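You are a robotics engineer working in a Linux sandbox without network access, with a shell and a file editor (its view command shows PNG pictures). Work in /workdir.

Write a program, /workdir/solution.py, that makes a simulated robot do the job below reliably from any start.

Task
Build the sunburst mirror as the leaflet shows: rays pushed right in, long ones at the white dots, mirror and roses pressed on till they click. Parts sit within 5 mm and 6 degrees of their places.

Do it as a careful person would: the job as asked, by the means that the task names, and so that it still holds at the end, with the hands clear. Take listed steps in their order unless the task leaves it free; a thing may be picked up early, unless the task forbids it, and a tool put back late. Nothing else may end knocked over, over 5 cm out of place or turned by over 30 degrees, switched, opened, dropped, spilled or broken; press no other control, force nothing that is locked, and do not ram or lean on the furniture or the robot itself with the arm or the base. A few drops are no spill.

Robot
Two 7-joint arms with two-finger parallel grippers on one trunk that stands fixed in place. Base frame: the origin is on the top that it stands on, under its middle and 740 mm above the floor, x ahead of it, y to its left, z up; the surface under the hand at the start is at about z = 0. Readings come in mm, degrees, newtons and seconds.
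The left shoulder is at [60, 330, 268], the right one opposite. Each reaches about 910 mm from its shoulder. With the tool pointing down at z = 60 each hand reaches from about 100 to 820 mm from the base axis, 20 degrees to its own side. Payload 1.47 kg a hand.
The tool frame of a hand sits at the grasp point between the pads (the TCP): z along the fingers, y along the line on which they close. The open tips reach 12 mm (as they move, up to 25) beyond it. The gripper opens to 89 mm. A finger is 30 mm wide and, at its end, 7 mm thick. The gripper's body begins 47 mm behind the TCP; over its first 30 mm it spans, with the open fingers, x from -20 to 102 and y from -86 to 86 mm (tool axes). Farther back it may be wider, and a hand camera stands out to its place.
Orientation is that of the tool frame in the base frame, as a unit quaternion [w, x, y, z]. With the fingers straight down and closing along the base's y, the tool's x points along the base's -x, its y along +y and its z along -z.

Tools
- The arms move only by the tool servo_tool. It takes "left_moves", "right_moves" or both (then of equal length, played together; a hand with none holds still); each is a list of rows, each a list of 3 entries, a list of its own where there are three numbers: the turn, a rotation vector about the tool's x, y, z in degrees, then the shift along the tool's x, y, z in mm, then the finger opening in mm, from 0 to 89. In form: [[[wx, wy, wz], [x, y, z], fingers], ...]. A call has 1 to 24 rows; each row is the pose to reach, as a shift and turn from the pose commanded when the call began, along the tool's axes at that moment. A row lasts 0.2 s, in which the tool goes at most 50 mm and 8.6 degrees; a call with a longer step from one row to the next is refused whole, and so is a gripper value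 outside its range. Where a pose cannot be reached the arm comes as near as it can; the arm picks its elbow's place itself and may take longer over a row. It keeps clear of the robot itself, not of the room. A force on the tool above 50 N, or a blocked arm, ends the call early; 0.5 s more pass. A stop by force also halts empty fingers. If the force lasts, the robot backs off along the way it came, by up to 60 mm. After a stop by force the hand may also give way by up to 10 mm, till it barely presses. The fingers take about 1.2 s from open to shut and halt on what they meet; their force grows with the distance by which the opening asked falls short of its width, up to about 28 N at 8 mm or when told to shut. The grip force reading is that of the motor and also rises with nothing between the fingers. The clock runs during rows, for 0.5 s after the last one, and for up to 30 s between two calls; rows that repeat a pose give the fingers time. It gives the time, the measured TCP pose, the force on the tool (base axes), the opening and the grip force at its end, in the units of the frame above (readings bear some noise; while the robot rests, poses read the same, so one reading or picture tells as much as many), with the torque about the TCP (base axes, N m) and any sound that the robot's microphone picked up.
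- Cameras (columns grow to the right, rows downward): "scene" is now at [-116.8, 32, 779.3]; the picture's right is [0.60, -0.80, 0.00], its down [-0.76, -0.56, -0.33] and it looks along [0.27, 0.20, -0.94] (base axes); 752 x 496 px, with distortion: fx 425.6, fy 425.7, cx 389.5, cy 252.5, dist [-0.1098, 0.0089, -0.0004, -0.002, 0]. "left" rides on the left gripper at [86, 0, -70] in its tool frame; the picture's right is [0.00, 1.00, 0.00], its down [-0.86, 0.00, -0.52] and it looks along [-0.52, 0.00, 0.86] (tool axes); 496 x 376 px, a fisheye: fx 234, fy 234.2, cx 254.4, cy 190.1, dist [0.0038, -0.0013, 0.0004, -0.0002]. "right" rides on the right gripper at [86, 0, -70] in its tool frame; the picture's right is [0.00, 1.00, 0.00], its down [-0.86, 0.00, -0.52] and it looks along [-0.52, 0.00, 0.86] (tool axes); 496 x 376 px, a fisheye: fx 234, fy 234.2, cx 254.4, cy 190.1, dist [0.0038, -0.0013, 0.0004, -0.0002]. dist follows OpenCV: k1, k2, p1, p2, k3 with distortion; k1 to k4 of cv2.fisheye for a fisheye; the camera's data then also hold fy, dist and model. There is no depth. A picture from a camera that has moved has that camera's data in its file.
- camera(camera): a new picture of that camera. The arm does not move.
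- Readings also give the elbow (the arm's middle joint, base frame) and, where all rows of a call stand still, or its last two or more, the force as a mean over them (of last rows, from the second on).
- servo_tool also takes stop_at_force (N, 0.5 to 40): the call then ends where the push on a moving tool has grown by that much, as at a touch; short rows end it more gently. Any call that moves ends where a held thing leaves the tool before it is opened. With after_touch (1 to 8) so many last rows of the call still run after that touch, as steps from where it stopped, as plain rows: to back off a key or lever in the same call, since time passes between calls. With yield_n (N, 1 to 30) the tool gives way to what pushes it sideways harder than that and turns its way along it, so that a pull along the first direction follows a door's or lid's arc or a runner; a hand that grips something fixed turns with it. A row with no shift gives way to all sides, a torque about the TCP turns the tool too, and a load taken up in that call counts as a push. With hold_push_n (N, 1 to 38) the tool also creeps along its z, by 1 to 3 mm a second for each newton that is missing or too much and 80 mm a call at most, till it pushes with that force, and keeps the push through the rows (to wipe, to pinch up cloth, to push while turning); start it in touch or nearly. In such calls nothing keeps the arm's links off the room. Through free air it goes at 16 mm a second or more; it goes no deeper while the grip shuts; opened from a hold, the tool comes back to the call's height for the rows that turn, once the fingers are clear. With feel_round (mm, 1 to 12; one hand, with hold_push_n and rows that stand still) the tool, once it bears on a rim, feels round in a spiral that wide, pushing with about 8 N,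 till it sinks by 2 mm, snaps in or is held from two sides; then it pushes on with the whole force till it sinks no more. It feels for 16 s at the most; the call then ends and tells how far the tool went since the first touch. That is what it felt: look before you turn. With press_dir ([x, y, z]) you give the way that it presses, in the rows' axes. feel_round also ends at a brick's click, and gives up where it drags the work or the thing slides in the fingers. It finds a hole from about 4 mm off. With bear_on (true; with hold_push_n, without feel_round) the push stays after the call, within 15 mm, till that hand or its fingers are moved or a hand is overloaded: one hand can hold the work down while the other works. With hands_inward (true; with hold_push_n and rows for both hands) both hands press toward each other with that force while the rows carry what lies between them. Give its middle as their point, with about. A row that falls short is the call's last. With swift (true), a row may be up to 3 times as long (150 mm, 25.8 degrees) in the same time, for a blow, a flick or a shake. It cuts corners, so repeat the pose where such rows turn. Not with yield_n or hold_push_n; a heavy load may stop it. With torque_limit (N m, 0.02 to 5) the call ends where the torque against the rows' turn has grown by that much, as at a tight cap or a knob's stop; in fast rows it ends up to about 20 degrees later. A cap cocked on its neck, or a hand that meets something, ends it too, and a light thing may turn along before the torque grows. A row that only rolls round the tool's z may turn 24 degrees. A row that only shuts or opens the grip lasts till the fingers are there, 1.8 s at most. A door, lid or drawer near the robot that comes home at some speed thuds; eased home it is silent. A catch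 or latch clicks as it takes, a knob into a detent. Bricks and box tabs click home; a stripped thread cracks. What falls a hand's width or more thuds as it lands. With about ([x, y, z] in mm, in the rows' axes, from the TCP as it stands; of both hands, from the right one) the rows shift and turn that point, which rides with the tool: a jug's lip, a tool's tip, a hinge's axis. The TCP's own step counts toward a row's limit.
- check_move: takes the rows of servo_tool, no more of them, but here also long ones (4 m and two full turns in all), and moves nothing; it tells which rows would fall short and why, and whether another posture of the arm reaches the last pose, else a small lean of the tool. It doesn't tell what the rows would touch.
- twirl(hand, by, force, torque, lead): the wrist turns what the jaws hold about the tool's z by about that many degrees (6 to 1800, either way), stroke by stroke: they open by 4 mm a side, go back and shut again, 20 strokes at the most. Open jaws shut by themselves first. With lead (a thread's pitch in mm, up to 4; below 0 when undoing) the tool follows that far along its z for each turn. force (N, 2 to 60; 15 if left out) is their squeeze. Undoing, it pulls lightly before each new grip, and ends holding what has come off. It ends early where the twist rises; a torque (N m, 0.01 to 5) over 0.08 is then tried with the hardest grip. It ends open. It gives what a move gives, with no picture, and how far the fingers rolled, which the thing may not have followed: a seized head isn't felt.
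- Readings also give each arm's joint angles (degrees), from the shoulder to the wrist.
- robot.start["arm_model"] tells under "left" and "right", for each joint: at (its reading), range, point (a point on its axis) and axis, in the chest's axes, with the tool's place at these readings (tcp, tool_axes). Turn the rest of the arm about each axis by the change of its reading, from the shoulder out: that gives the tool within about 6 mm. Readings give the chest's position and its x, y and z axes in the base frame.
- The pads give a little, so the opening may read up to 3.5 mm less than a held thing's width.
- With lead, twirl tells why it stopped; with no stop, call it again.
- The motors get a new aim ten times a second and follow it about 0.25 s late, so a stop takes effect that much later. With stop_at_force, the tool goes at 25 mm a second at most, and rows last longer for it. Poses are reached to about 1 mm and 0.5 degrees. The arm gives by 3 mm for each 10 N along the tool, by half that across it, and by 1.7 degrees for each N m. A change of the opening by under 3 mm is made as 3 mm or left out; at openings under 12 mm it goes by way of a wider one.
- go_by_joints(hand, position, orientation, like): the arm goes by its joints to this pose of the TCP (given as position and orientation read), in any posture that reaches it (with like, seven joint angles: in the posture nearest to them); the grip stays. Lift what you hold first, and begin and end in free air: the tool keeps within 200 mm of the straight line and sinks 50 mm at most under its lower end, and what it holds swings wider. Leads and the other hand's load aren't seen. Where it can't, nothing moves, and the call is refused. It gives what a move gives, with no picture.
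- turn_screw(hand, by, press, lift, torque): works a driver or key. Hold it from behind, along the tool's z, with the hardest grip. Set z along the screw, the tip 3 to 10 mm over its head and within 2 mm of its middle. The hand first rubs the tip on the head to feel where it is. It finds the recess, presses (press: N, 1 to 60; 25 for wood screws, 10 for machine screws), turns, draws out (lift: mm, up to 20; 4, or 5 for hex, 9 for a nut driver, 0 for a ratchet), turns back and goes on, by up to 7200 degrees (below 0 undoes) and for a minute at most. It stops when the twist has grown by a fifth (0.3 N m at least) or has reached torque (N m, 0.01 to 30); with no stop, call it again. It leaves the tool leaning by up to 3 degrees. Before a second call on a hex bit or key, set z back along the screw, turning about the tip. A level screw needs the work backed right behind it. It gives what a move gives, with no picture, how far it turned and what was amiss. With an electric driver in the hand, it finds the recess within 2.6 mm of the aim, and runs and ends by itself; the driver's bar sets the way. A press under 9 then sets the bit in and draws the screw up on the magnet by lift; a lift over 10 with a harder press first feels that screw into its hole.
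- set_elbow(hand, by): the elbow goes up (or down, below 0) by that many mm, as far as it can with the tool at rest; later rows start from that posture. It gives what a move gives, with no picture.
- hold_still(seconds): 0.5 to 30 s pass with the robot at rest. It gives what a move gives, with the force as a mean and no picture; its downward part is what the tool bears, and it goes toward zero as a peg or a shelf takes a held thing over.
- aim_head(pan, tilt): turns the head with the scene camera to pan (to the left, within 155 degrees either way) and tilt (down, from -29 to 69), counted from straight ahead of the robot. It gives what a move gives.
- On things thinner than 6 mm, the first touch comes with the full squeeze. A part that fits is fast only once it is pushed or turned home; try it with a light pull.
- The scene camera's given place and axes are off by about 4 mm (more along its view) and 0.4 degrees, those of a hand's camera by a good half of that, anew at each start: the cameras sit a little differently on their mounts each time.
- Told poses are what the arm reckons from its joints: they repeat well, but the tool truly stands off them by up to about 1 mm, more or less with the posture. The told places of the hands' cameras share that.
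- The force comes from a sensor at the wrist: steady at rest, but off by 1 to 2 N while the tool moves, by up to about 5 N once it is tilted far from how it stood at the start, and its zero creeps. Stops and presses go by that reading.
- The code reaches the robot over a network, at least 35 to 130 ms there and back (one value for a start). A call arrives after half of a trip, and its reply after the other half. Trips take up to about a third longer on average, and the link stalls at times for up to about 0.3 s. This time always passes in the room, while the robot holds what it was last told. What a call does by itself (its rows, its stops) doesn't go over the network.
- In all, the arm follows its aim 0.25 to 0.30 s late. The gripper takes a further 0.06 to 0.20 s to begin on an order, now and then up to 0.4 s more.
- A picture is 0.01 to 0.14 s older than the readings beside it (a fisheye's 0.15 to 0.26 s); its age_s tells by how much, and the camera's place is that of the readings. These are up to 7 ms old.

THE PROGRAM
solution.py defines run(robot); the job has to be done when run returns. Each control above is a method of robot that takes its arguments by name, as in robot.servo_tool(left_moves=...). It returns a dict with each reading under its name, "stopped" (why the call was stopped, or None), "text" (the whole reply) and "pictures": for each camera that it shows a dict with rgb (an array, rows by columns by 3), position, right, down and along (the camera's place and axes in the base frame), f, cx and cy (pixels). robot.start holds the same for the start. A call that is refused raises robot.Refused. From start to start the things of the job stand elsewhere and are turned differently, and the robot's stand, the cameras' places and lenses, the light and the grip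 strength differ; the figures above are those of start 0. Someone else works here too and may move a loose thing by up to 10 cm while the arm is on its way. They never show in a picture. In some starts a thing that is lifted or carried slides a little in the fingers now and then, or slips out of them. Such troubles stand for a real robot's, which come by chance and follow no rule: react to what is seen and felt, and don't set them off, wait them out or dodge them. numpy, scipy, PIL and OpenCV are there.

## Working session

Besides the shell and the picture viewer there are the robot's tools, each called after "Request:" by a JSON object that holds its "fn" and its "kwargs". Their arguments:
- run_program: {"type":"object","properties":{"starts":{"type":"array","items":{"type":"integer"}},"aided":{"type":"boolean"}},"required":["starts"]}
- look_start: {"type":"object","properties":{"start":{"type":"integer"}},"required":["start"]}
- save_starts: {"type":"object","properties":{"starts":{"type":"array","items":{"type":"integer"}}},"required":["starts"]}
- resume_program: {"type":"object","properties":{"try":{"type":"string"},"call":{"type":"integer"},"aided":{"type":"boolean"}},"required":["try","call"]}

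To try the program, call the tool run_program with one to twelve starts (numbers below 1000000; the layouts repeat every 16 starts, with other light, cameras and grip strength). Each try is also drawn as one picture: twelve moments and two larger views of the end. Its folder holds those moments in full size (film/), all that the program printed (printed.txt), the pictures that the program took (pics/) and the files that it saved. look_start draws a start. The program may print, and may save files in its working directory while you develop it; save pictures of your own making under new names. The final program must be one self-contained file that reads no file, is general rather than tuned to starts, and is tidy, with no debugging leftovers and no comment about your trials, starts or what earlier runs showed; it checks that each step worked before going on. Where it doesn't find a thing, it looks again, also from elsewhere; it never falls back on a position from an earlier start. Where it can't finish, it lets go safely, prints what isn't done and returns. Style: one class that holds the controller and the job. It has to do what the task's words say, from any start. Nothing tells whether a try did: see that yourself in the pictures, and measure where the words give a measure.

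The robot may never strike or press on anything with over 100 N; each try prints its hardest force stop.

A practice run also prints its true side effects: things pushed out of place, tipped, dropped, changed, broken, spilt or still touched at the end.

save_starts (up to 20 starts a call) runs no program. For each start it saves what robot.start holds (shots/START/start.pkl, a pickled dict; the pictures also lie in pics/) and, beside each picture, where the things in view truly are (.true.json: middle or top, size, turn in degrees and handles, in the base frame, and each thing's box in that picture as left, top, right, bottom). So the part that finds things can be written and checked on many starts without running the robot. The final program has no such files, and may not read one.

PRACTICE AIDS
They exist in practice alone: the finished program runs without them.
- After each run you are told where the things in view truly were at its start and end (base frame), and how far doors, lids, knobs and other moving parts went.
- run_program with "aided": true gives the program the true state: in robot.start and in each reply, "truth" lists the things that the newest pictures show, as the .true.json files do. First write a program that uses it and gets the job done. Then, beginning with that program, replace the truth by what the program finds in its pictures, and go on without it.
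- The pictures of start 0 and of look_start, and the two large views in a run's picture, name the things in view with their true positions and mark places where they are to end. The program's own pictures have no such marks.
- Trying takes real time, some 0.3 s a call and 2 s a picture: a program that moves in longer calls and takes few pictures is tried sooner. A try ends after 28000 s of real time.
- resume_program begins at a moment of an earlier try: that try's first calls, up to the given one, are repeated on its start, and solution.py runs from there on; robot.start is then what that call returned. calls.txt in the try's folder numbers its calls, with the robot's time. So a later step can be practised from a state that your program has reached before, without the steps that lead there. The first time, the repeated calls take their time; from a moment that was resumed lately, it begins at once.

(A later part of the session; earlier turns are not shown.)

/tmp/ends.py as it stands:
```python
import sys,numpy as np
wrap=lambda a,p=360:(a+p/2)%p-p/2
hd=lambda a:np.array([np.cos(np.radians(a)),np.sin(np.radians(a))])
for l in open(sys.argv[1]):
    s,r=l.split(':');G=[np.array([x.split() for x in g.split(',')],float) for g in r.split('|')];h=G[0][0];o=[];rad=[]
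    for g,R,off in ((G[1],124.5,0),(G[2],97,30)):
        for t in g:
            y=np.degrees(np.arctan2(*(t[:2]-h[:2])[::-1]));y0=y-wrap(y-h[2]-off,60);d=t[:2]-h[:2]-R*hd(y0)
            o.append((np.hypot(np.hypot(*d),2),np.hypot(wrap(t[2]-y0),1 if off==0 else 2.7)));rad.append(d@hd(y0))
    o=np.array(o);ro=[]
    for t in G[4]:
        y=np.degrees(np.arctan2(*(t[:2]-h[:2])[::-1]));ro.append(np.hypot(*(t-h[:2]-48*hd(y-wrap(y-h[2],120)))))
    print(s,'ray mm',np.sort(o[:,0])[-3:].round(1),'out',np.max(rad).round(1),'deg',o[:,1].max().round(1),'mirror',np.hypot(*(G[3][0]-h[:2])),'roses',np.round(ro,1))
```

Request:
{"fn": "run_program", "kwargs": {"starts": [64,65,66,67,68,69,70,71,72,73,74,75]}}

```text
start 64: the program ran to its end; ended at 1222 s after 704 calls; force stops 0; side effects: none; picture: runs/035_start64/film.png
truly, at the start (base frame, mm): sunburst hub middle [214.0, 144.0, 16.0], turned 109.0 degrees; long rosebud ray middle [-37.0, 500.0, 18.0], turned 83.0 degrees; long rosebud ray middle [3.0, 495.0, 18.0], turned 83.0 degrees; long rosebud ray middle [42.0, 490.0, 18.0], turned 83.0 degrees; long rosebud ray middle [82.0, 485.0, 18.0], turned 83.0 degrees; long rosebud ray middle [122.0, 479.0, 18.0], turned 83.0 degrees; long rosebud ray middle [161.0, 474.0, 18.0], turned 83.0 degrees; short pearl ray middle [-26.0, -134.0, 18.0], turned -94.0 degrees; short pearl ray middle [14.0, -137.0, 18.0], turned -94.0 degrees; short pearl ray middle [54.0, -140.0, 18.0], turned -94.0 degrees; short pearl ray middle [94.0, -142.0, 18.0], turned -94.0 degrees; short pearl ray middle [134.0, -145.0, 18.0], turned -94.0 degrees; short pearl ray middle [173.0, -148.0, 18.0], turned -94.0 degrees; round gilt mirror middle [326.0, 4.0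, 6.0], turned -79.0 degrees; pink paper rose middle [174.0, 307.0, 15.0], turned 54.0 degrees; pink paper rose middle [252.0, 427.0, 15.0], turned -115.0 degrees
truly, at the end (base frame, mm): sunburst hub middle [346.0, 686.0, 16.0], turned -58.0 degrees; long rosebud ray middle [472.0, 688.0, 11.0], turned 0.0 degrees; long rosebud ray middle [406.0, 795.0, 11.0], turned 61.0 degrees; long rosebud ray middle [287.0, 575.0, 11.0], turned -118.0 degrees; long rosebud ray middle [413.0, 579.0, 11.0], turned -58.0 degrees; long rosebud ray middle [278.0, 791.0, 11.0], turned 124.0 degrees; long rosebud ray middle [221.0, 679.0, 11.0], turned -177.0 degrees; short pearl ray middle [432.0, 639.0, 10.0], turned -29.0 degrees; short pearl ray middle [350.0, 588.0, 10.0], turned -88.0 degrees; short pearl ray middle [264.0, 633.0, 10.0], turned -146.0 degrees; short pearl ray middle [261.0, 732.0, 11.0], turned 151.0 degrees; short pearl ray middle [430.0, 738.0, 11.0], turned 32.0 degrees; short pearl ray middle [342.0, 783.0, 10.0], turned 93.0 degrees; round gilt mirror middle [346.0, 686.0, 28.0], turned 102.0 degrees; pink paper rose middle [372.0, 644.0, 37.0], turned -67.0 degrees; pink paper rose middle [297.0, 684.0, 37.0], turned -82.0 degrees
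The sunburst mirror is built.

start 65: the program ran to its end; ended at 1445 s after 835 calls; force stops 0; side effects: none; picture: runs/035_start65/film.png
truly, at the start (base frame, mm): sunburst hub middle [228.0, -376.0, 16.0], turned 30.0 degrees; long rosebud ray middle [297.0, -581.0, 18.0], turned -80.0 degrees; long rosebud ray middle [258.0, -588.0, 18.0], turned -80.0 degrees; long rosebud ray middle [218.0, -595.0, 18.0], turned -80.0 degrees; long rosebud ray middle [179.0, -602.0, 18.0], turned -80.0 degrees; long rosebud ray middle [140.0, -609.0, 18.0], turned -80.0 degrees; long rosebud ray middle [100.0, -616.0, 18.0], turned -80.0 degrees; short pearl ray middle [304.0, 107.0, 18.0], turned 115.0 degrees; short pearl ray middle [268.0, 89.0, 18.0], turned 115.0 degrees; short pearl ray middle [232.0, 72.0, 18.0], turned 115.0 degrees; short pearl ray middle [196.0, 55.0, 18.0], turned 115.0 degrees; short pearl ray middle [160.0, 38.0, 18.0], turned 115.0 degrees; short pearl ray middle [124.0, 21.0, 18.0], turned 115.0 degrees; round gilt mirror middle [89.0, -169.0, 6.0], turned -143.0 degrees; pink paper rose middle [-16.0, -418.0, 15.0], turned -33.0 degrees; pink paper rose middle [19.0, -527.0, 15.0], turned -3.0 degrees
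truly, at the end (base frame, mm): sunburst hub middle [-83.0, -764.0, 16.0], turned -100.0 degrees; long rosebud ray middle [15.0, -844.0, 11.0], turned -39.0 degrees; long rosebud ray middle [-200.0, -807.0, 11.0], turned -160.0 degrees; long rosebud ray middle [-103.0, -888.0, 11.0], turned -99.0 degrees; long rosebud ray middle [-178.0, -683.0, 11.0], turned 139.0 degrees; long rosebud ray middle [34.0, -721.0, 11.0], turned 20.0 degrees; long rosebud ray middle [-60.0, -641.0, 11.0], turned 78.0 degrees; short pearl ray middle [-179.0, -747.0, 10.0], turned 169.0 degrees; short pearl ray middle [-21.0, -689.0, 10.0], turned 51.0 degrees; short pearl ray middle [-116.0, -673.0, 11.0], turned 109.0 degrees; short pearl ray middle [-144.0, -840.0, 10.0], turned -128.0 degrees; short pearl ray middle [-47.0, -856.0, 10.0], turned -68.0 degrees; short pearl ray middle [13.0, -780.0, 11.0], turned -10.0 degrees; round gilt mirror middle [-83.0, -764.0, 28.0], turned 178.0 degrees; pink paper rose middle [-121.0, -733.0, 37.0], turned -74.0 degrees; pink paper rose middle [-37.0, -747.0, 37.0], turned -103.0 degrees
The sunburst mirror is built.

start 66: the program ran to its end; ended at 2267 s after 1304 calls; force stops 0; side effects: none; picture: runs/035_start66/film.png
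truly, at the start (base frame, mm): sunburst hub middle [6.0, -155.0, 16.0], turned 25.0 degrees; long rosebud ray middle [24.0, 150.0, 18.0], turned 84.0 degrees; long rosebud ray middle [64.0, 146.0, 18.0], turned 84.0 degrees; long rosebud ray middle [104.0, 142.0, 18.0], turned 84.0 degrees; long rosebud ray middle [144.0, 138.0, 18.0], turned 84.0 degrees; long rosebud ray middle [184.0, 134.0, 18.0], turned 84.0 degrees; long rosebud ray middle [223.0, 130.0, 18.0], turned 84.0 degrees; short pearl ray middle [16.0, -472.0, 18.0], turned -119.0 degrees; short pearl ray middle [51.0, -491.0, 18.0], turned -119.0 degrees; short pearl ray middle [86.0, -511.0, 18.0], turned -119.0 degrees; short pearl ray middle [121.0, -530.0, 18.0], turned -119.0 degrees; short pearl ray middle [156.0, -549.0, 18.0], turned -119.0 degrees; short pearl ray middle [191.0, -568.0, 18.0], turned -119.0 degrees; round gilt mirror middle [185.0, -262.0, 6.0], turned 41.0 degrees; pink paper rose middle [279.0, -168.0, 15.0], turned -82.0 degrees; pink paper rose middle [265.0, -32.0, 15.0], turned 70.0 degrees
truly, at the end (base frame, mm): sunburst hub middle [336.0, 340.0, 16.0], turned 141.0 degrees; long rosebud ray middle [434.0, 260.0, 11.0], turned -40.0 degrees; long rosebud ray middle [315.0, 215.0, 11.0], turned -100.0 degrees; long rosebud ray middle [217.0, 296.0, 11.0], turned -161.0 degrees; long rosebud ray middle [240.0, 420.0, 11.0], turned 139.0 degrees; long rosebud ray middle [355.0, 463.0, 11.0], turned 81.0 degrees; long rosebud ray middle [453.0, 383.0, 11.0], turned 19.0 degrees; short pearl ray middle [433.0, 326.0, 11.0], turned -8.0 degrees; short pearl ray middle [370.0, 248.0, 10.0], turned -70.0 degrees; short pearl ray middle [275.0, 264.0, 11.0], turned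 -129.0 degrees; short pearl ray middle [239.0, 356.0, 10.0], turned 170.0 degrees; short pearl ray middle [302.0, 431.0, 10.0], turned 109.0 degrees; short pearl ray middle [398.0, 416.0, 10.0], turned 50.0 degrees; round gilt mirror middle [336.0, 340.0, 28.0], turned -29.0 degrees; pink paper rose middle [381.0, 358.0, 37.0], turned 154.0 degrees; pink paper rose middle [302.0, 358.0, 37.0], turned -178.0 degrees
Looking again: a part (rose) slipped out of the fingers.
Looking again: a part (rose) is out of reach.
Looking again: a part (rose) is out of reach.
Looking again: a part (rose) is out of reach.
The sunburst mirror is built.

start 67: the program ran to its end; ended at 1336 s after 768 calls; force stops 0; side effects: none; picture: runs/035_start67/film.png
truly, at the start (base frame, mm): sunburst hub middle [245.0, -122.0, 16.0], turned -167.0 degrees; long rosebud ray middle [-19.0, 165.0, 18.0], turned 95.0 degrees; long rosebud ray middle [21.0, 169.0, 18.0], turned 95.0 degrees; long rosebud ray middle [61.0, 172.0, 18.0], turned 95.0 degrees; long rosebud ray middle [101.0, 175.0, 18.0], turned 95.0 degrees; long rosebud ray middle [141.0, 179.0, 18.0], turned 95.0 degrees; long rosebud ray middle [181.0, 182.0, 18.0], turned 95.0 degrees; short pearl ray middle [-51.0, -548.0, 18.0], turned -85.0 degrees; short pearl ray middle [-11.0, -545.0, 18.0], turned -85.0 degrees; short pearl ray middle [29.0, -541.0, 18.0], turned -85.0 degrees; short pearl ray middle [69.0, -538.0, 18.0], turned -85.0 degrees; short pearl ray middle [109.0, -534.0, 18.0], turned -85.0 degrees; short pearl ray middle [148.0, -531.0, 18.0], turned -85.0 degrees; round gilt mirror middle [231.0, -359.0, 6.0], turned 73.0 degrees; pink paper rose middle [237.0, 53.0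, 15.0], turned -105.0 degrees; pink paper rose middle [282.0, 129.0, 15.0], turned -170.0 degrees
truly, at the end (base frame, mm): sunburst hub middle [283.0, -696.0, 16.0], turned 54.0 degrees; long rosebud ray middle [408.0, -708.0, 11.0], turned -5.0 degrees; long rosebud ray middle [357.0, -594.0, 11.0], turned 53.0 degrees; long rosebud ray middle [333.0, -810.0, 11.0], turned -67.0 degrees; long rosebud ray middle [159.0, -681.0, 11.0], turned 172.0 degrees; long rosebud ray middle [234.0, -580.0, 11.0], turned 112.0 degrees; long rosebud ray middle [208.0, -795.0, 11.0], turned -128.0 degrees; short pearl ray middle [204.0, -639.0, 11.0], turned 144.0 degrees; short pearl ray middle [193.0, -735.0, 10.0], turned -157.0 degrees; short pearl ray middle [273.0, -793.0, 11.0], turned -95.0 degrees; short pearl ray middle [362.0, -754.0, 10.0], turned -37.0 degrees; short pearl ray middle [372.0, -657.0, 10.0], turned 22.0 degrees; short pearl ray middle [294.0, -598.0, 10.0], turned 83.0 degrees; round gilt mirror middle [283.0, -696.0, 28.0], turned 7.0 degrees; pink paper rose middle [234.0, -691.0, 37.0], turned 69.0 degrees; pink paper rose middle [311.0, -656.0, 37.0], turned -142.0 degrees
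Looking again: the fingers missed a part (rose).
The sunburst mirror is built.

start 68: the program ran to its end; ended at 1519 s after 855 calls; force stops 0; side effects: none; picture: runs/035_start68/film.png
truly, at the start (base frame, mm): sunburst hub middle [221.0, 135.0, 16.0], turned -96.0 degrees; long rosebud ray middle [331.0, -55.0, 18.0], turned -82.0 degrees; long rosebud ray middle [291.0, -61.0, 18.0], turned -82.0 degrees; long rosebud ray middle [252.0, -67.0, 18.0], turned -82.0 degrees; long rosebud ray middle [212.0, -73.0, 18.0], turned -82.0 degrees; long rosebud ray middle [172.0, -79.0, 18.0], turned -82.0 degrees; long rosebud ray middle [133.0, -85.0, 18.0], turned -82.0 degrees; short pearl ray middle [315.0, 648.0, 18.0], turned 82.0 degrees; short pearl ray middle [276.0, 653.0, 18.0], turned 82.0 degrees; short pearl ray middle [236.0, 659.0, 18.0], turned 82.0 degrees; short pearl ray middle [196.0, 665.0, 18.0], turned 82.0 degrees; short pearl ray middle [157.0, 670.0, 18.0], turned 82.0 degrees; short pearl ray middle [117.0, 676.0, 18.0], turned 82.0 degrees; round gilt mirror middle [42.0, 455.0, 6.0], turned -167.0 degrees; pink paper rose middle [-18.0, 171.0, 15.0], turned -172.0 degrees; pink paper rose middle [36.0, 83.0, 15.0], turned 166.0 degrees
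truly, at the end (base frame, mm): sunburst hub middle [11.0, 772.0, 16.0], turned 110.0 degrees; long rosebud ray middle [-71.0, 677.0, 11.0], turned -131.0 degrees; long rosebud ray middle [91.0, 869.0, 11.0], turned 51.0 degrees; long rosebud ray middle [-32.0, 889.0, 11.0], turned 110.0 degrees; long rosebud ray middle [-113.0, 795.0, 11.0], turned 169.0 degrees; long rosebud ray middle [53.0, 654.0, 11.0], turned -71.0 degrees; long rosebud ray middle [134.0, 750.0, 11.0], turned -10.0 degrees; short pearl ray middle [-80.0, 740.0, 11.0], turned -161.0 degrees; short pearl ray middle [-64.0, 836.0, 10.0], turned 139.0 degrees; short pearl ray middle [-5.0, 675.0, 10.0], turned -99.0 degrees; short pearl ray middle [86.0, 710.0, 11.0], turned -40.0 degrees; short pearl ray middle [102.0, 806.0, 10.0], turned 21.0 degrees; short pearl ray middle [29.0, 870.0, 10.0], turned 80.0 degrees; round gilt mirror middle [11.0, 772.0, 28.0], turned -116.0 degrees; pink paper rose middle [-20.0, 735.0, 37.0], turned 58.0 degrees; pink paper rose middle [60.0, 764.0, 37.0], turned -24.0 degrees
The sunburst mirror is built.

start 69: the program ran to its end; ended at 1430 s after 810 calls; force stops 0; side effects: none; picture: runs/035_start69/film.png
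truly, at the start (base frame, mm): sunburst hub middle [229.0, -132.0, 16.0], turned 159.0 degrees; long rosebud ray middle [9.0, 152.0, 18.0], turned 98.0 degrees; long rosebud ray middle [49.0, 158.0, 18.0], turned 98.0 degrees; long rosebud ray middle [89.0, 163.0, 18.0], turned 98.0 degrees; long rosebud ray middle [128.0, 169.0, 18.0], turned 98.0 degrees; long rosebud ray middle [168.0, 174.0, 18.0], turned 98.0 degrees; long rosebud ray middle [207.0, 180.0, 18.0], turned 98.0 degrees; short pearl ray middle [-38.0, -476.0, 18.0], turned -80.0 degrees; short pearl ray middle [2.0, -469.0, 18.0], turned -80.0 degrees; short pearl ray middle [41.0, -462.0, 18.0], turned -80.0 degrees; short pearl ray middle [80.0, -456.0, 18.0], turned -80.0 degrees; short pearl ray middle [120.0, -449.0, 18.0], turned -80.0 degrees; short pearl ray middle [159.0, -442.0, 18.0], turned -80.0 degrees; round gilt mirror middle [281.0, -265.0, 6.0], turned -6.0 degrees; pink paper rose middle [243.0, 39.0, 15.0], turned 114.0 degrees; pink paper rose middle [357.0, 130.0, 15.0], turned 125.0 degrees
truly, at the end (base frame, mm): sunburst hub middle [221.0, -680.0, 16.0], turned 80.0 degrees; long rosebud ray middle [315.0, -762.0, 11.0], turned -41.0 degrees; long rosebud ray middle [199.0, -804.0, 11.0], turned -100.0 degrees; long rosebud ray middle [100.0, -723.0, 11.0], turned -161.0 degrees; long rosebud ray middle [126.0, -600.0, 11.0], turned 140.0 degrees; long rosebud ray middle [339.0, -639.0, 11.0], turned 19.0 degrees; long rosebud ray middle [245.0, -558.0, 11.0], turned 78.0 degrees; short pearl ray middle [189.0, -589.0, 10.0], turned 109.0 degrees; short pearl ray middle [125.0, -663.0, 11.0], turned 170.0 degrees; short pearl ray middle [285.0, -607.0, 10.0],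 turned 49.0 degrees; short pearl ray middle [317.0, -698.0, 10.0], turned -10.0 degrees; short pearl ray middle [252.0, -773.0, 11.0], turned -72.0 degrees; short pearl ray middle [157.0, -755.0, 10.0], turned -131.0 degrees; round gilt mirror middle [221.0, -680.0, 28.0], turned -136.0 degrees; pink paper rose middle [175.0, -697.0, 37.0], turned 134.0 degrees; pink paper rose middle [230.0, -632.0, 37.0], turned 26.0 degrees
The sunburst mirror is built.

start 70: the program ran to its end; ended at 1924 s after 1082 calls; force stops 0; side effects: none; picture: runs/035_start70/film.png
truly, at the start (base frame, mm): sunburst hub middle [208.0, 239.0, 16.0], turned -115.0 degrees; long rosebud ray middle [337.0, 1.0, 18.0], turned -75.0 degrees; long rosebud ray middle [299.0, -9.0, 18.0], turned -75.0 degrees; long rosebud ray middle [260.0, -20.0, 18.0], turned -75.0 degrees; long rosebud ray middle [221.0, -30.0, 18.0], turned -75.0 degrees; long rosebud ray middle [183.0, -41.0, 18.0], turned -75.0 degrees; long rosebud ray middle [144.0, -51.0, 18.0], turned -75.0 degrees; short pearl ray middle [284.0, 607.0, 18.0], turned 83.0 degrees; short pearl ray middle [244.0, 613.0, 18.0], turned 83.0 degrees; short pearl ray middle [204.0, 618.0, 18.0], turned 83.0 degrees; short pearl ray middle [165.0, 623.0, 18.0], turned 83.0 degrees; short pearl ray middle [125.0, 628.0, 18.0], turned 83.0 degrees; short pearl ray middle [85.0, 633.0, 18.0], turned 83.0 degrees; round gilt mirror middle [42.0, 444.0, 6.0], turned -87.0 degrees; pink paper rose middle [-37.0, 205.0, 15.0], turned -13.0 degrees; pink paper rose middle [28.0, 101.0, 15.0], turned 173.0 degrees
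truly, at the end (base frame, mm): sunburst hub middle [55.0, 784.0, 16.0], turned 26.0 degrees; long rosebud ray middle [-57.0, 727.0, 11.0], turned -153.0 degrees; long rosebud ray middle [170.0, 838.0, 11.0], turned 25.0 degrees; long rosebud ray middle [-48.0, 853.0, 11.0], turned 146.0 degrees; long rosebud ray middle [63.0, 908.0, 11.0], turned 87.0 degrees; long rosebud ray middle [46.0, 658.0, 11.0], turned -94.0 degrees; long rosebud ray middle [159.0, 711.0, 11.0], turned -36.0 degrees; short pearl ray middle [-43.0, 789.0, 10.0], turned 177.0 degrees; short pearl ray middle [12.0, 873.0, 10.0], turned 115.0 degrees; short pearl ray middle [0.0, 702.0, 11.0], turned -124.0 degrees; short pearl ray middle [99.0, 695.0, 10.0], turned -63.0 degrees; short pearl ray middle [110.0, 863.0, 10.0], turned 54.0 degrees; short pearl ray middle [152.0, 776.0, 10.0], turned -4.0 degrees; round gilt mirror middle [55.0, 784.0, 28.0], turned -151.0 degrees; pink paper rose middle [14.0, 811.0, 37.0], turned -139.0 degrees; pink paper rose middle [52.0, 735.0, 37.0], turned -19.0 degrees
Looking again: the fingers missed a part (rose).
The sunburst mirror is built.

start 71: the program ran to its end; ended at 1331 s after 750 calls; force stops 0; side effects: none; picture: runs/035_start71/film.png
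truly, at the start (base frame, mm): sunburst hub middle [230.0, -306.0, 16.0], turned -172.0 degrees; long rosebud ray middle [331.0, -520.0, 18.0], turned -75.0 degrees; long rosebud ray middle [292.0, -531.0, 18.0], turned -75.0 degrees; long rosebud ray middle [253.0, -541.0, 18.0], turned -75.0 degrees; long rosebud ray middle [215.0, -551.0, 18.0], turned -75.0 degrees; long rosebud ray middle [176.0, -562.0, 18.0], turned -75.0 degrees; long rosebud ray middle [137.0, -572.0, 18.0], turned -75.0 degrees; short pearl ray middle [386.0, 42.0, 18.0], turned 105.0 degrees; short pearl ray middle [348.0, 32.0, 18.0], turned 105.0 degrees; short pearl ray middle [309.0, 21.0, 18.0], turned 105.0 degrees; short pearl ray middle [270.0, 11.0, 18.0], turned 105.0 degrees; short pearl ray middle [232.0, 1.0, 18.0], turned 105.0 degrees; short pearl ray middle [155.0, -18.0, 9.0], turned -167.0 degrees; round gilt mirror middle [14.0, -141.0, 6.0], turned -27.0 degrees; pink paper rose middle [-19.0, -416.0, 15.0], turned 60.0 degrees; pink paper rose middle [55.0, -576.0, 15.0], turned 128.0 degrees
truly, at the end (base frame, mm): sunburst hub middle [-29.0, -742.0, 16.0], turned 68.0 degrees; long rosebud ray middle [18.0, -626.0, 11.0], turned 68.0 degrees; long rosebud ray middle [96.0, -724.0, 11.0], turned 8.0 degrees; long rosebud ray middle [-76.0, -857.0, 11.0], turned -112.0 degrees; long rosebud ray middle [-104.0, -642.0, 11.0], turned 126.0 degrees; long rosebud ray middle [-152.0, -757.0, 11.0], turned -174.0 degrees; long rosebud ray middle [49.0, -839.0, 11.0], turned -51.0 degrees; short pearl ray middle [-120.0, -705.0, 11.0], turned 158.0 degrees; short pearl ray middle [49.0, -682.0, 10.0], turned 37.0 degrees; short pearl ray middle [-42.0, -644.0,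 10.0], turned 97.0 degrees; short pearl ray middle [-106.0, -801.0, 10.0], turned -143.0 degrees; short pearl ray middle [-15.0, -838.0, 11.0], turned -82.0 degrees; short pearl ray middle [63.0, -777.0, 10.0], turned -20.0 degrees; round gilt mirror middle [-29.0, -742.0, 28.0], turned 15.0 degrees; pink paper rose middle [1.0, -780.0, 37.0], turned 9.0 degrees; pink paper rose middle [-11.0, -696.0, 37.0], turned 19.0 degrees
The sunburst mirror is built.

start 72: the program ran to its end; ended at 1582 s after 849 calls; force stops 0; side effects: none; picture: runs/035_start72/film.png
truly, at the start (base frame, mm): sunburst hub middle [340.0, 194.0, 16.0], turned 175.0 degrees; long rosebud ray middle [361.0, -4.0, 18.0], turned -102.0 degrees; long rosebud ray middle [322.0, 4.0, 18.0], turned -102.0 degrees; long rosebud ray middle [283.0, 13.0, 18.0], turned -102.0 degrees; long rosebud ray middle [244.0, 21.0, 18.0], turned -102.0 degrees; long rosebud ray middle [205.0, 30.0, 18.0], turned -102.0 degrees; long rosebud ray middle [166.0, 38.0, 18.0], turned -102.0 degrees; short pearl ray middle [322.0, 614.0, 18.0], turned 87.0 degrees; short pearl ray middle [283.0, 616.0, 18.0], turned 87.0 degrees; short pearl ray middle [243.0, 618.0, 18.0], turned 87.0 degrees; short pearl ray middle [203.0, 620.0, 18.0], turned 87.0 degrees; short pearl ray middle [163.0, 622.0, 18.0], turned 87.0 degrees; short pearl ray middle [123.0, 624.0, 18.0], turned 87.0 degrees; round gilt mirror middle [161.0, 370.0, 6.0], turned 67.0 degrees; pink paper rose middle [94.0, 169.0, 15.0], turned -28.0 degrees; pink paper rose middle [92.0, 99.0, 15.0], turned 106.0 degrees
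truly, at the end (base frame, mm): sunburst hub middle [43.0, 724.0, 16.0], turned -12.0 degrees; long rosebud ray middle [-41.0, 631.0, 11.0], turned -132.0 degrees; long rosebud ray middle [128.0, 815.0, 11.0], turned 46.0 degrees; long rosebud ray middle [4.0, 842.0, 11.0], turned 108.0 degrees; long rosebud ray middle [-80.0, 748.0, 11.0], turned 169.0 degrees; long rosebud ray middle [82.0, 603.0, 11.0], turned -72.0 degrees; long rosebud ray middle [167.0, 697.0, 11.0], turned -12.0 degrees; short pearl ray middle [-49.0, 693.0, 11.0], turned -161.0 degrees; short pearl ray middle [62.0, 819.0, 11.0], turned 78.0 degrees; short pearl ray middle [-30.0, 787.0, 10.0], turned 140.0 degrees; short pearl ray middle [22.0, 626.0, 10.0], turned -102.0 degrees; short pearl ray middle [115.0, 658.0, 10.0], turned -42.0 degrees; short pearl ray middle [136.0, 753.0, 10.0], turned 17.0 degrees; round gilt mirror middle [43.0, 724.0, 28.0], turned 55.0 degrees; pink paper rose middle [10.0, 687.0, 37.0], turned 50.0 degrees; pink paper rose middle [28.0, 770.0, 37.0], turned 93.0 degrees
Looking again: the fingers missed a part (hub).
Looking again: the left arm did not get there.
The sunburst mirror is built.

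start 73: the program ran to its end; ended at 1516 s after 893 calls; force stops 0; side effects: none; picture: runs/035_start73/film.png
truly, at the start (base frame, mm): sunburst hub middle [188.0, -155.0, 16.0], turned 21.0 degrees; long rosebud ray middle [-29.0, 163.0, 18.0], turned 99.0 degrees; long rosebud ray middle [10.0, 169.0, 18.0], turned 99.0 degrees; long rosebud ray middle [50.0, 175.0, 18.0], turned 99.0 degrees; long rosebud ray middle [89.0, 181.0, 18.0], turned 99.0 degrees; long rosebud ray middle [129.0, 188.0, 18.0], turned 99.0 degrees; long rosebud ray middle [168.0, 194.0, 18.0], turned 99.0 degrees; short pearl ray middle [64.0, -475.0, 18.0], turned -87.0 degrees; short pearl ray middle [104.0, -473.0, 18.0], turned -87.0 degrees; short pearl ray middle [144.0, -472.0, 18.0], turned -87.0 degrees; short pearl ray middle [184.0, -470.0, 18.0], turned -87.0 degrees; short pearl ray middle [224.0, -468.0, 18.0], turned -87.0 degrees; short pearl ray middle [264.0, -466.0, 18.0], turned -87.0 degrees; round gilt mirror middle [285.0, -344.0, 6.0], turned 142.0 degrees; pink paper rose middle [344.0, -36.0, 15.0], turned -65.0 degrees; pink paper rose middle [238.0, 145.0, 15.0], turned 179.0 degrees
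truly, at the end (base frame, mm): sunburst hub middle [251.0, -696.0, 16.0], turned -106.0 degrees; long rosebud ray middle [164.0, -605.0, 11.0], turned 134.0 degrees; long rosebud ray middle [373.0, -664.0, 11.0], turned 15.0 degrees; long rosebud ray middle [287.0, -574.0, 11.0], turned 73.0 degrees; long rosebud ray middle [130.0, -726.0, 11.0], turned -165.0 degrees; long rosebud ray middle [217.0, -815.0, 11.0], turned -106.0 degrees; long rosebud ray middle [338.0, -785.0, 11.0], turned -45.0 degrees; short pearl ray middle [344.0, -722.0, 11.0], turned -16.0 degrees; short pearl ray middle [322.0, -627.0, 10.0], turned 44.0 degrees; short pearl ray middle [275.0, -790.0, 10.0], turned -75.0 degrees; short pearl ray middle [181.0, -763.0, 10.0], turned -136.0 degrees; short pearl ray middle [227.0, -600.0, 11.0], turned 104.0 degrees; short pearl ray middle [157.0, -668.0, 10.0], turned 164.0 degrees; round gilt mirror middle [251.0, -696.0, 28.0], turned 95.0 degrees; pink paper rose middle [237.0, -743.0, 37.0], turned 38.0 degrees; pink paper rose middle [298.0, -684.0, 37.0], turned -167.0 degrees
The sunburst mirror is built.

start 74: the program ran to its end; ended at 2491 s after 1496 calls; force stops 0; side effects: none; picture: runs/035_start74/film.png
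truly, at the start (base frame, mm): sunburst hub middle [74.0, -149.0, 16.0], turned -158.0 degrees; long rosebud ray middle [75.0, 103.0, 18.0], turned 96.0 degrees; long rosebud ray middle [115.0, 107.0, 18.0], turned 96.0 degrees; long rosebud ray middle [154.0, 112.0, 18.0], turned 96.0 degrees; long rosebud ray middle [194.0, 116.0, 18.0], turned 96.0 degrees; long rosebud ray middle [234.0, 121.0, 18.0], turned 96.0 degrees; long rosebud ray middle [274.0, 125.0, 18.0], turned 96.0 degrees; short pearl ray middle [9.0, -553.0, 18.0], turned -108.0 degrees; short pearl ray middle [47.0, -565.0, 18.0], turned -108.0 degrees; short pearl ray middle [85.0, -577.0, 18.0], turned -108.0 degrees; short pearl ray middle [123.0, -589.0, 18.0], turned -108.0 degrees; short pearl ray middle [161.0, -602.0, 18.0], turned -108.0 degrees; short pearl ray middle [200.0, -614.0, 18.0], turned -108.0 degrees; round gilt mirror middle [355.0, -389.0, 6.0], turned 78.0 degrees; pink paper rose middle [221.0, -138.0, 15.0], turned 120.0 degrees; pink paper rose middle [282.0, -17.0, 15.0], turned -81.0 degrees
truly, at the end (base frame, mm): sunburst hub middle [395.0, -523.0, 16.0], turned 104.0 degrees; long rosebud ray middle [514.0, -558.0, 11.0], turned -17.0 degrees; long rosebud ray middle [424.0, -645.0, 11.0], turned -77.0 degrees; long rosebud ray middle [306.0, -611.0, 11.0], turned -134.0 degrees; long rosebud ray middle [364.0, -402.0, 11.0], turned 105.0 degrees; long rosebud ray middle [485.0, -437.0, 11.0], turned 44.0 degrees; long rosebud ray middle [274.0, -490.0, 11.0], turned 166.0 degrees; short pearl ray middle [490.0, -499.0, 10.0], turned 14.0 degrees; short pearl ray middle [462.0, -594.0, 11.0], turned -48.0 degrees; short pearl ray middle [367.0, -616.0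, 10.0], turned -107.0 degrees; short pearl ray middle [300.0, -546.0, 11.0], turned -166.0 degrees; short pearl ray middle [327.0, -454.0, 10.0], turned 135.0 degrees; short pearl ray middle [422.0, -430.0, 10.0], turned 74.0 degrees; round gilt mirror middle [395.0, -523.0, 28.0], turned 123.0 degrees; pink paper rose middle [360.0, -557.0, 37.0], turned -47.0 degrees; pink paper rose middle [383.0, -475.0, 37.0], turned 142.0 degrees
The sunburst mirror is built.

start 75: the program ran to its end; ended at 1254 s after 682 calls; force stops 0; side effects: none; picture: runs/035_start75/film.png
truly, at the start (base frame, mm): sunburst hub middle [242.0, -332.0, 16.0], turned -101.0 degrees; long rosebud ray middle [297.0, -567.0, 18.0], turned -54.0 degrees; long rosebud ray middle [265.0, -590.0, 18.0], turned -54.0 degrees; long rosebud ray middle [232.0, -614.0, 18.0], turned -54.0 degrees; long rosebud ray middle [200.0, -638.0, 18.0], turned -54.0 degrees; long rosebud ray middle [168.0, -661.0, 18.0], turned -54.0 degrees; long rosebud ray middle [136.0, -685.0, 18.0], turned -54.0 degrees; short pearl ray middle [247.0, -97.0, 18.0], turned 94.0 degrees; short pearl ray middle [207.0, -100.0, 18.0], turned 94.0 degrees; short pearl ray middle [168.0, -102.0, 18.0], turned 94.0 degrees; short pearl ray middle [128.0, -105.0, 18.0], turned 94.0 degrees; short pearl ray middle [88.0, -108.0, 18.0], turned 94.0 degrees; short pearl ray middle [48.0, -111.0, 18.0], turned 94.0 degrees; round gilt mirror middle [-29.0, -187.0, 6.0], turned 75.0 degrees; pink paper rose middle [81.0, -449.0, 15.0], turned 114.0 degrees; pink paper rose middle [45.0, -572.0, 15.0], turned 2.0 degrees
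truly, at the end (base frame, mm): sunburst hub middle [-70.0, -798.0, 16.0], turned 115.0 degrees; long rosebud ray middle [-18.0, -911.0, 11.0], turned -65.0 degrees; long rosebud ray middle [54.0, -806.0, 11.0], turned -3.0 degrees; long rosebud ray middle [3.0, -694.0, 11.0], turned 55.0 degrees; long rosebud ray middle [-124.0, -685.0, 11.0], turned 115.0 degrees; long rosebud ray middle [-195.0, -788.0, 11.0], turned 176.0 degrees; long rosebud ray middle [-141.0, -901.0, 11.0], turned -124.0 degrees; short pearl ray middle [19.0, -756.0, 10.0], turned 24.0 degrees; short pearl ray middle [-151.0, -742.0, 10.0], turned 146.0 degrees; short pearl ray middle [-62.0, -701.0, 10.0], turned 85.0 degrees; short pearl ray middle [-159.0, -839.0, 11.0], turned -155.0 degrees; short pearl ray middle [-79.0, -895.0, 10.0], turned -95.0 degrees; short pearl ray middle [10.0, -853.0, 11.0], turned -34.0 degrees; round gilt mirror middle [-70.0, -798.0, 28.0], turned -50.0 degrees; pink paper rose middle [-99.0, -838.0, 37.0], turned -13.0 degrees; pink paper rose middle [-22.0, -802.0, 37.0], turned -3.0 degrees
The sunburst mirror is built.
```

```bash
cd /workdir && cp -r src src_035 && cp solution.py /workdir/dev/solution_035.py && cat > /tmp/end035.txt <<'EOF'
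64: 346 686 -58|472 688 0,406 795 61,287 575 -118,413 579 -58,278 791 124,221 679 -177|432 639 -29,350 588 -88,264 633 -146,261 732 151,430 738 32,342 783 93|346 686|372 644,297 684
65: -83 -764 -100|15 -844 -39,-200 -807 -160,-103 -888 -99,-178 -683 139,34 -721 20,-60 -641 78|-179 -747 169,-21 -689 51,-116 -673 109,-144 -840 -128,-47 -856 -68,13 -780 -10|-83 -764|-121 -733,-37 -747
66: 336 340 141|434 260 -40,315 215 -100,217 296 -161,240 420 139,355 463 81,453 383 19|433 326 -8,370 248 -70,275 264 -129,239 356 170,302 431 109,398 416 50|336 340|381 358,302 358
67: 283 -696 54|408 -708 -5,357 -594 53,333 -810 -67,159 -681 172,234 -580 112,208 -795 -128|204 -639 144,193 -735 -157,273 -793 -95,362 -754 -37,372 -657 22,294 -598 83|283 -696|234 -691,311 -656
68: 11 772 110|-71 677 -131,91 869 51,-32 889 110,-113 795 169,53 654 -71,134 750 -10|-80 740 -161,-64 836 139,-5 675 -99,86 710 -40,102 806 21,29 870 80|11 772|-20 735,60 764
69: 221 -680 80|315 -762 -41,199 -804 -100,100 -723 -161,126 -600 140,339 -639 19,245 -558 78|189 -589 109,125 -663 170,285 -607 49,317 -698 -10,252 -773 -72,157 -755 -131|221 -680|175 -697,230 -632
70: 55 784 26|-57 727 -153,170 838 25,-48 853 146,63 908 87,46 658 -94,159 711 -36|-43 789 177,12 873 115,0 702 -124,99 695 -63,110 863 54,152 776 -4|55 784|14 811,52 735
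71: -29 -742 68|18 -626 68,96 -724 8,-76 -857 -112,-104 -642 126,-152 -757 -174,49 -839 -51|-120 -705 158,49 -682 37,-42 -644 97,-106 -801 -143,-15 -838 -82,63 -777 -20|-29 -742|1 -780,-11 -696
72: 43 724 -12|-41 631 -132,128 815 46,4 842 108,-80 748 169,82 603 -72,167 697 -12|-49 693 -161,62 819 78,-30 787 140,22 626 -102,115 658 -42,136 753 17|43 724|10 687,28 770
73: 251 -696 -106|164 -605 134,373 -664 15,287 -574 73,130 -726 -165,217 -815 -106,338 -785 -45|344 -722 -16,322 -627 44,275 -790 -75,181 -763 -136,227 -600 104,157 -668 164|251 -696|237 -743,298 -684
74: 395 -523 104|514 -558 -17,424 -645 -77,306 -611 -134,364 -402 105,485 -437 44,274 -490 166|490 -499 14,462 -594 -48,367 -616 -107,300 -546 -166,327 -454 135,422 -430 74|395 -523|360 -557,383 -475
75: -70 -798 115|-18 -911 -65,54 -806 -3,3 -694 55,-124 -685 115,-195 -788 176,-141 -901 -124|19 -756 24,-151 -742 146,-62 -701 85,-159 -839 -155,-79 -895 -95,10 -853 -34|-70 -798|-99 -838,-22 -802
EOF
python3 /tmp/ends.py /tmp/end035.txt; for d in runs/035_*; do echo $d $(grep -c -i "snap\|click" $d/calls.txt) $(grep -c -i thud $d/calls.txt); done; head -c 1500 runs/035_start66/calls.txt; ls runs/035_start66
```

```text
64 ray mm [2.9 3.4 3.5] out 1.8 deg 3.4 mirror 0.0 roses [1.4 1.1]
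65 ray mm [2.9 3.3 3.6] out 2.0 deg 3.4 mirror 0.0 roses [1.2 1.1]
66 ray mm [2.9 3.2 3.5] out 2.4 deg 3.4 mirror 0.0 roses [ 0.8 12.6]
67 ray mm [2.8 3.2 3.4] out 1.6 deg 3.4 mirror 0.0 roses [1.3 1.2]
68 ray mm [2.8 2.8 3.4] out 2.6 deg 2.9 mirror 0.0 roses [0.3 1.8]
69 ray mm [3.2 3.5 4.5] out 3.9 deg 3.4 mirror 0.0 roses [1.1 1. ]
70 ray mm [3.1 3.7 4. ] out 2.5 deg 3.4 mirror 0.0 roses [1.2 1.2]
71 ray mm [3.1 3.2 3.2] out 1.9 deg 3.4 mirror 0.0 roses [0.5 1.5]
72 ray mm [3.2 3.3 3.8] out 3.2 deg 3.4 mirror 0.0 roses [1.6 0.4]
73 ray mm [2.8 3.  3.5] out 2.7 deg 2.9 mirror 0.0 roses [1.2 0.6]
74 ray mm [2.6 2.6 2.7] out 1.0 deg 3.4 mirror 0.0 roses [0.8 1.5]
75 ray mm [2.6 3.3 3.5] out 2.6 deg 2.9 mirror 0.0 roses [1.6 0.3]
runs/035_start64 0 0
runs/035_start65 0 0
runs/035_start66 0 0
runs/035_start67 0 0
runs/035_start68 0 0
runs/035_start69 0 0
runs/035_start70 0 0
runs/035_start71 0 0
runs/035_start72 0 0
runs/035_start73 0 0
runs/035_start74 0 0
runs/035_start75 0 0
1 1.4 s servo_tool
2 4.8 s go_by_joints
3 5.9 s servo_tool
4 8.5 s go_by_joints
5 9.9 s go_by_joints
6 10.2 s camera
7 12.1 s go_by_joints
8 12.2 s camera
9 14.9 s go_by_joints
10 15.0 s camera
11 16.9 s go_by_joints
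12 17.0 s camera
13 19.2 s go_by_joints
14 21.2 s go_by_joints
15 23.2 s go_by_joints
16 23.3 s camera
17 25.3 s go_by_joints
18 25.4 s camera
19 27.2 s go_by_joints
20 27.4 s camera
21 29.1 s go_by_joints
22 29.2 s camera
23 31.5 s go_by_joints
24 33.2 s aim_head
25 33.3 s camera
26 35.4 s aim_head
27 35.5 s camera
28 37.5 s aim_head
29 37.6 s camera
30 51.9 s go_by_joints
31 54.1 s go_by_joints
32 56.6 s go_by_joints
33 58.4 s go_by_joints
34 58.5 s camera
35 60.3 s go_by_joints
36 60.5 s camera
37 65.2 s go_by_joints
38 66.8 s go_by_joints
39 66.9 s camera
40 68.6 s go_by_joints
41 70.2 s go_by_joints
42 71.5 s go_by_joints
43 71.7 s camera
44 74.8 s go_by_joints
45 79.4 s go_by_joints
46 79.5 s camera
47 82.0 s go_by_joints
48 83.3 s go_by_joints
49 84.8 s go_by_joints
50 86.3 s go_by_joints
51 88.5 s go_by_joints
52 91.0 s go_by_joints
53 92.3 s go_by_joints
54 93.9 s go_by_joints
55 96.5 s go_by_joints
56 96.7 s camera
57 101.3 s go_by_joints
58 101.4 s camera
59 103.7 s go_by_joints
60 103.8 s camera
61 105.9 s go_by_joints
62 106.0 s camera
63 110.5 s go_by_joints
64 112.0 s go_by_joints
65 113.2 s go_by_joints
66 114.8 s go_by_joints
67 114.9 s camera
68 119.0 s go_by_joints
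69 120.7 s go_by_joints
70 123.3 s go_by_joints
71 124.5 s go_by_joints
72 125.9calls.txt
film
film.png
pics
printed.txt
solution.py
```

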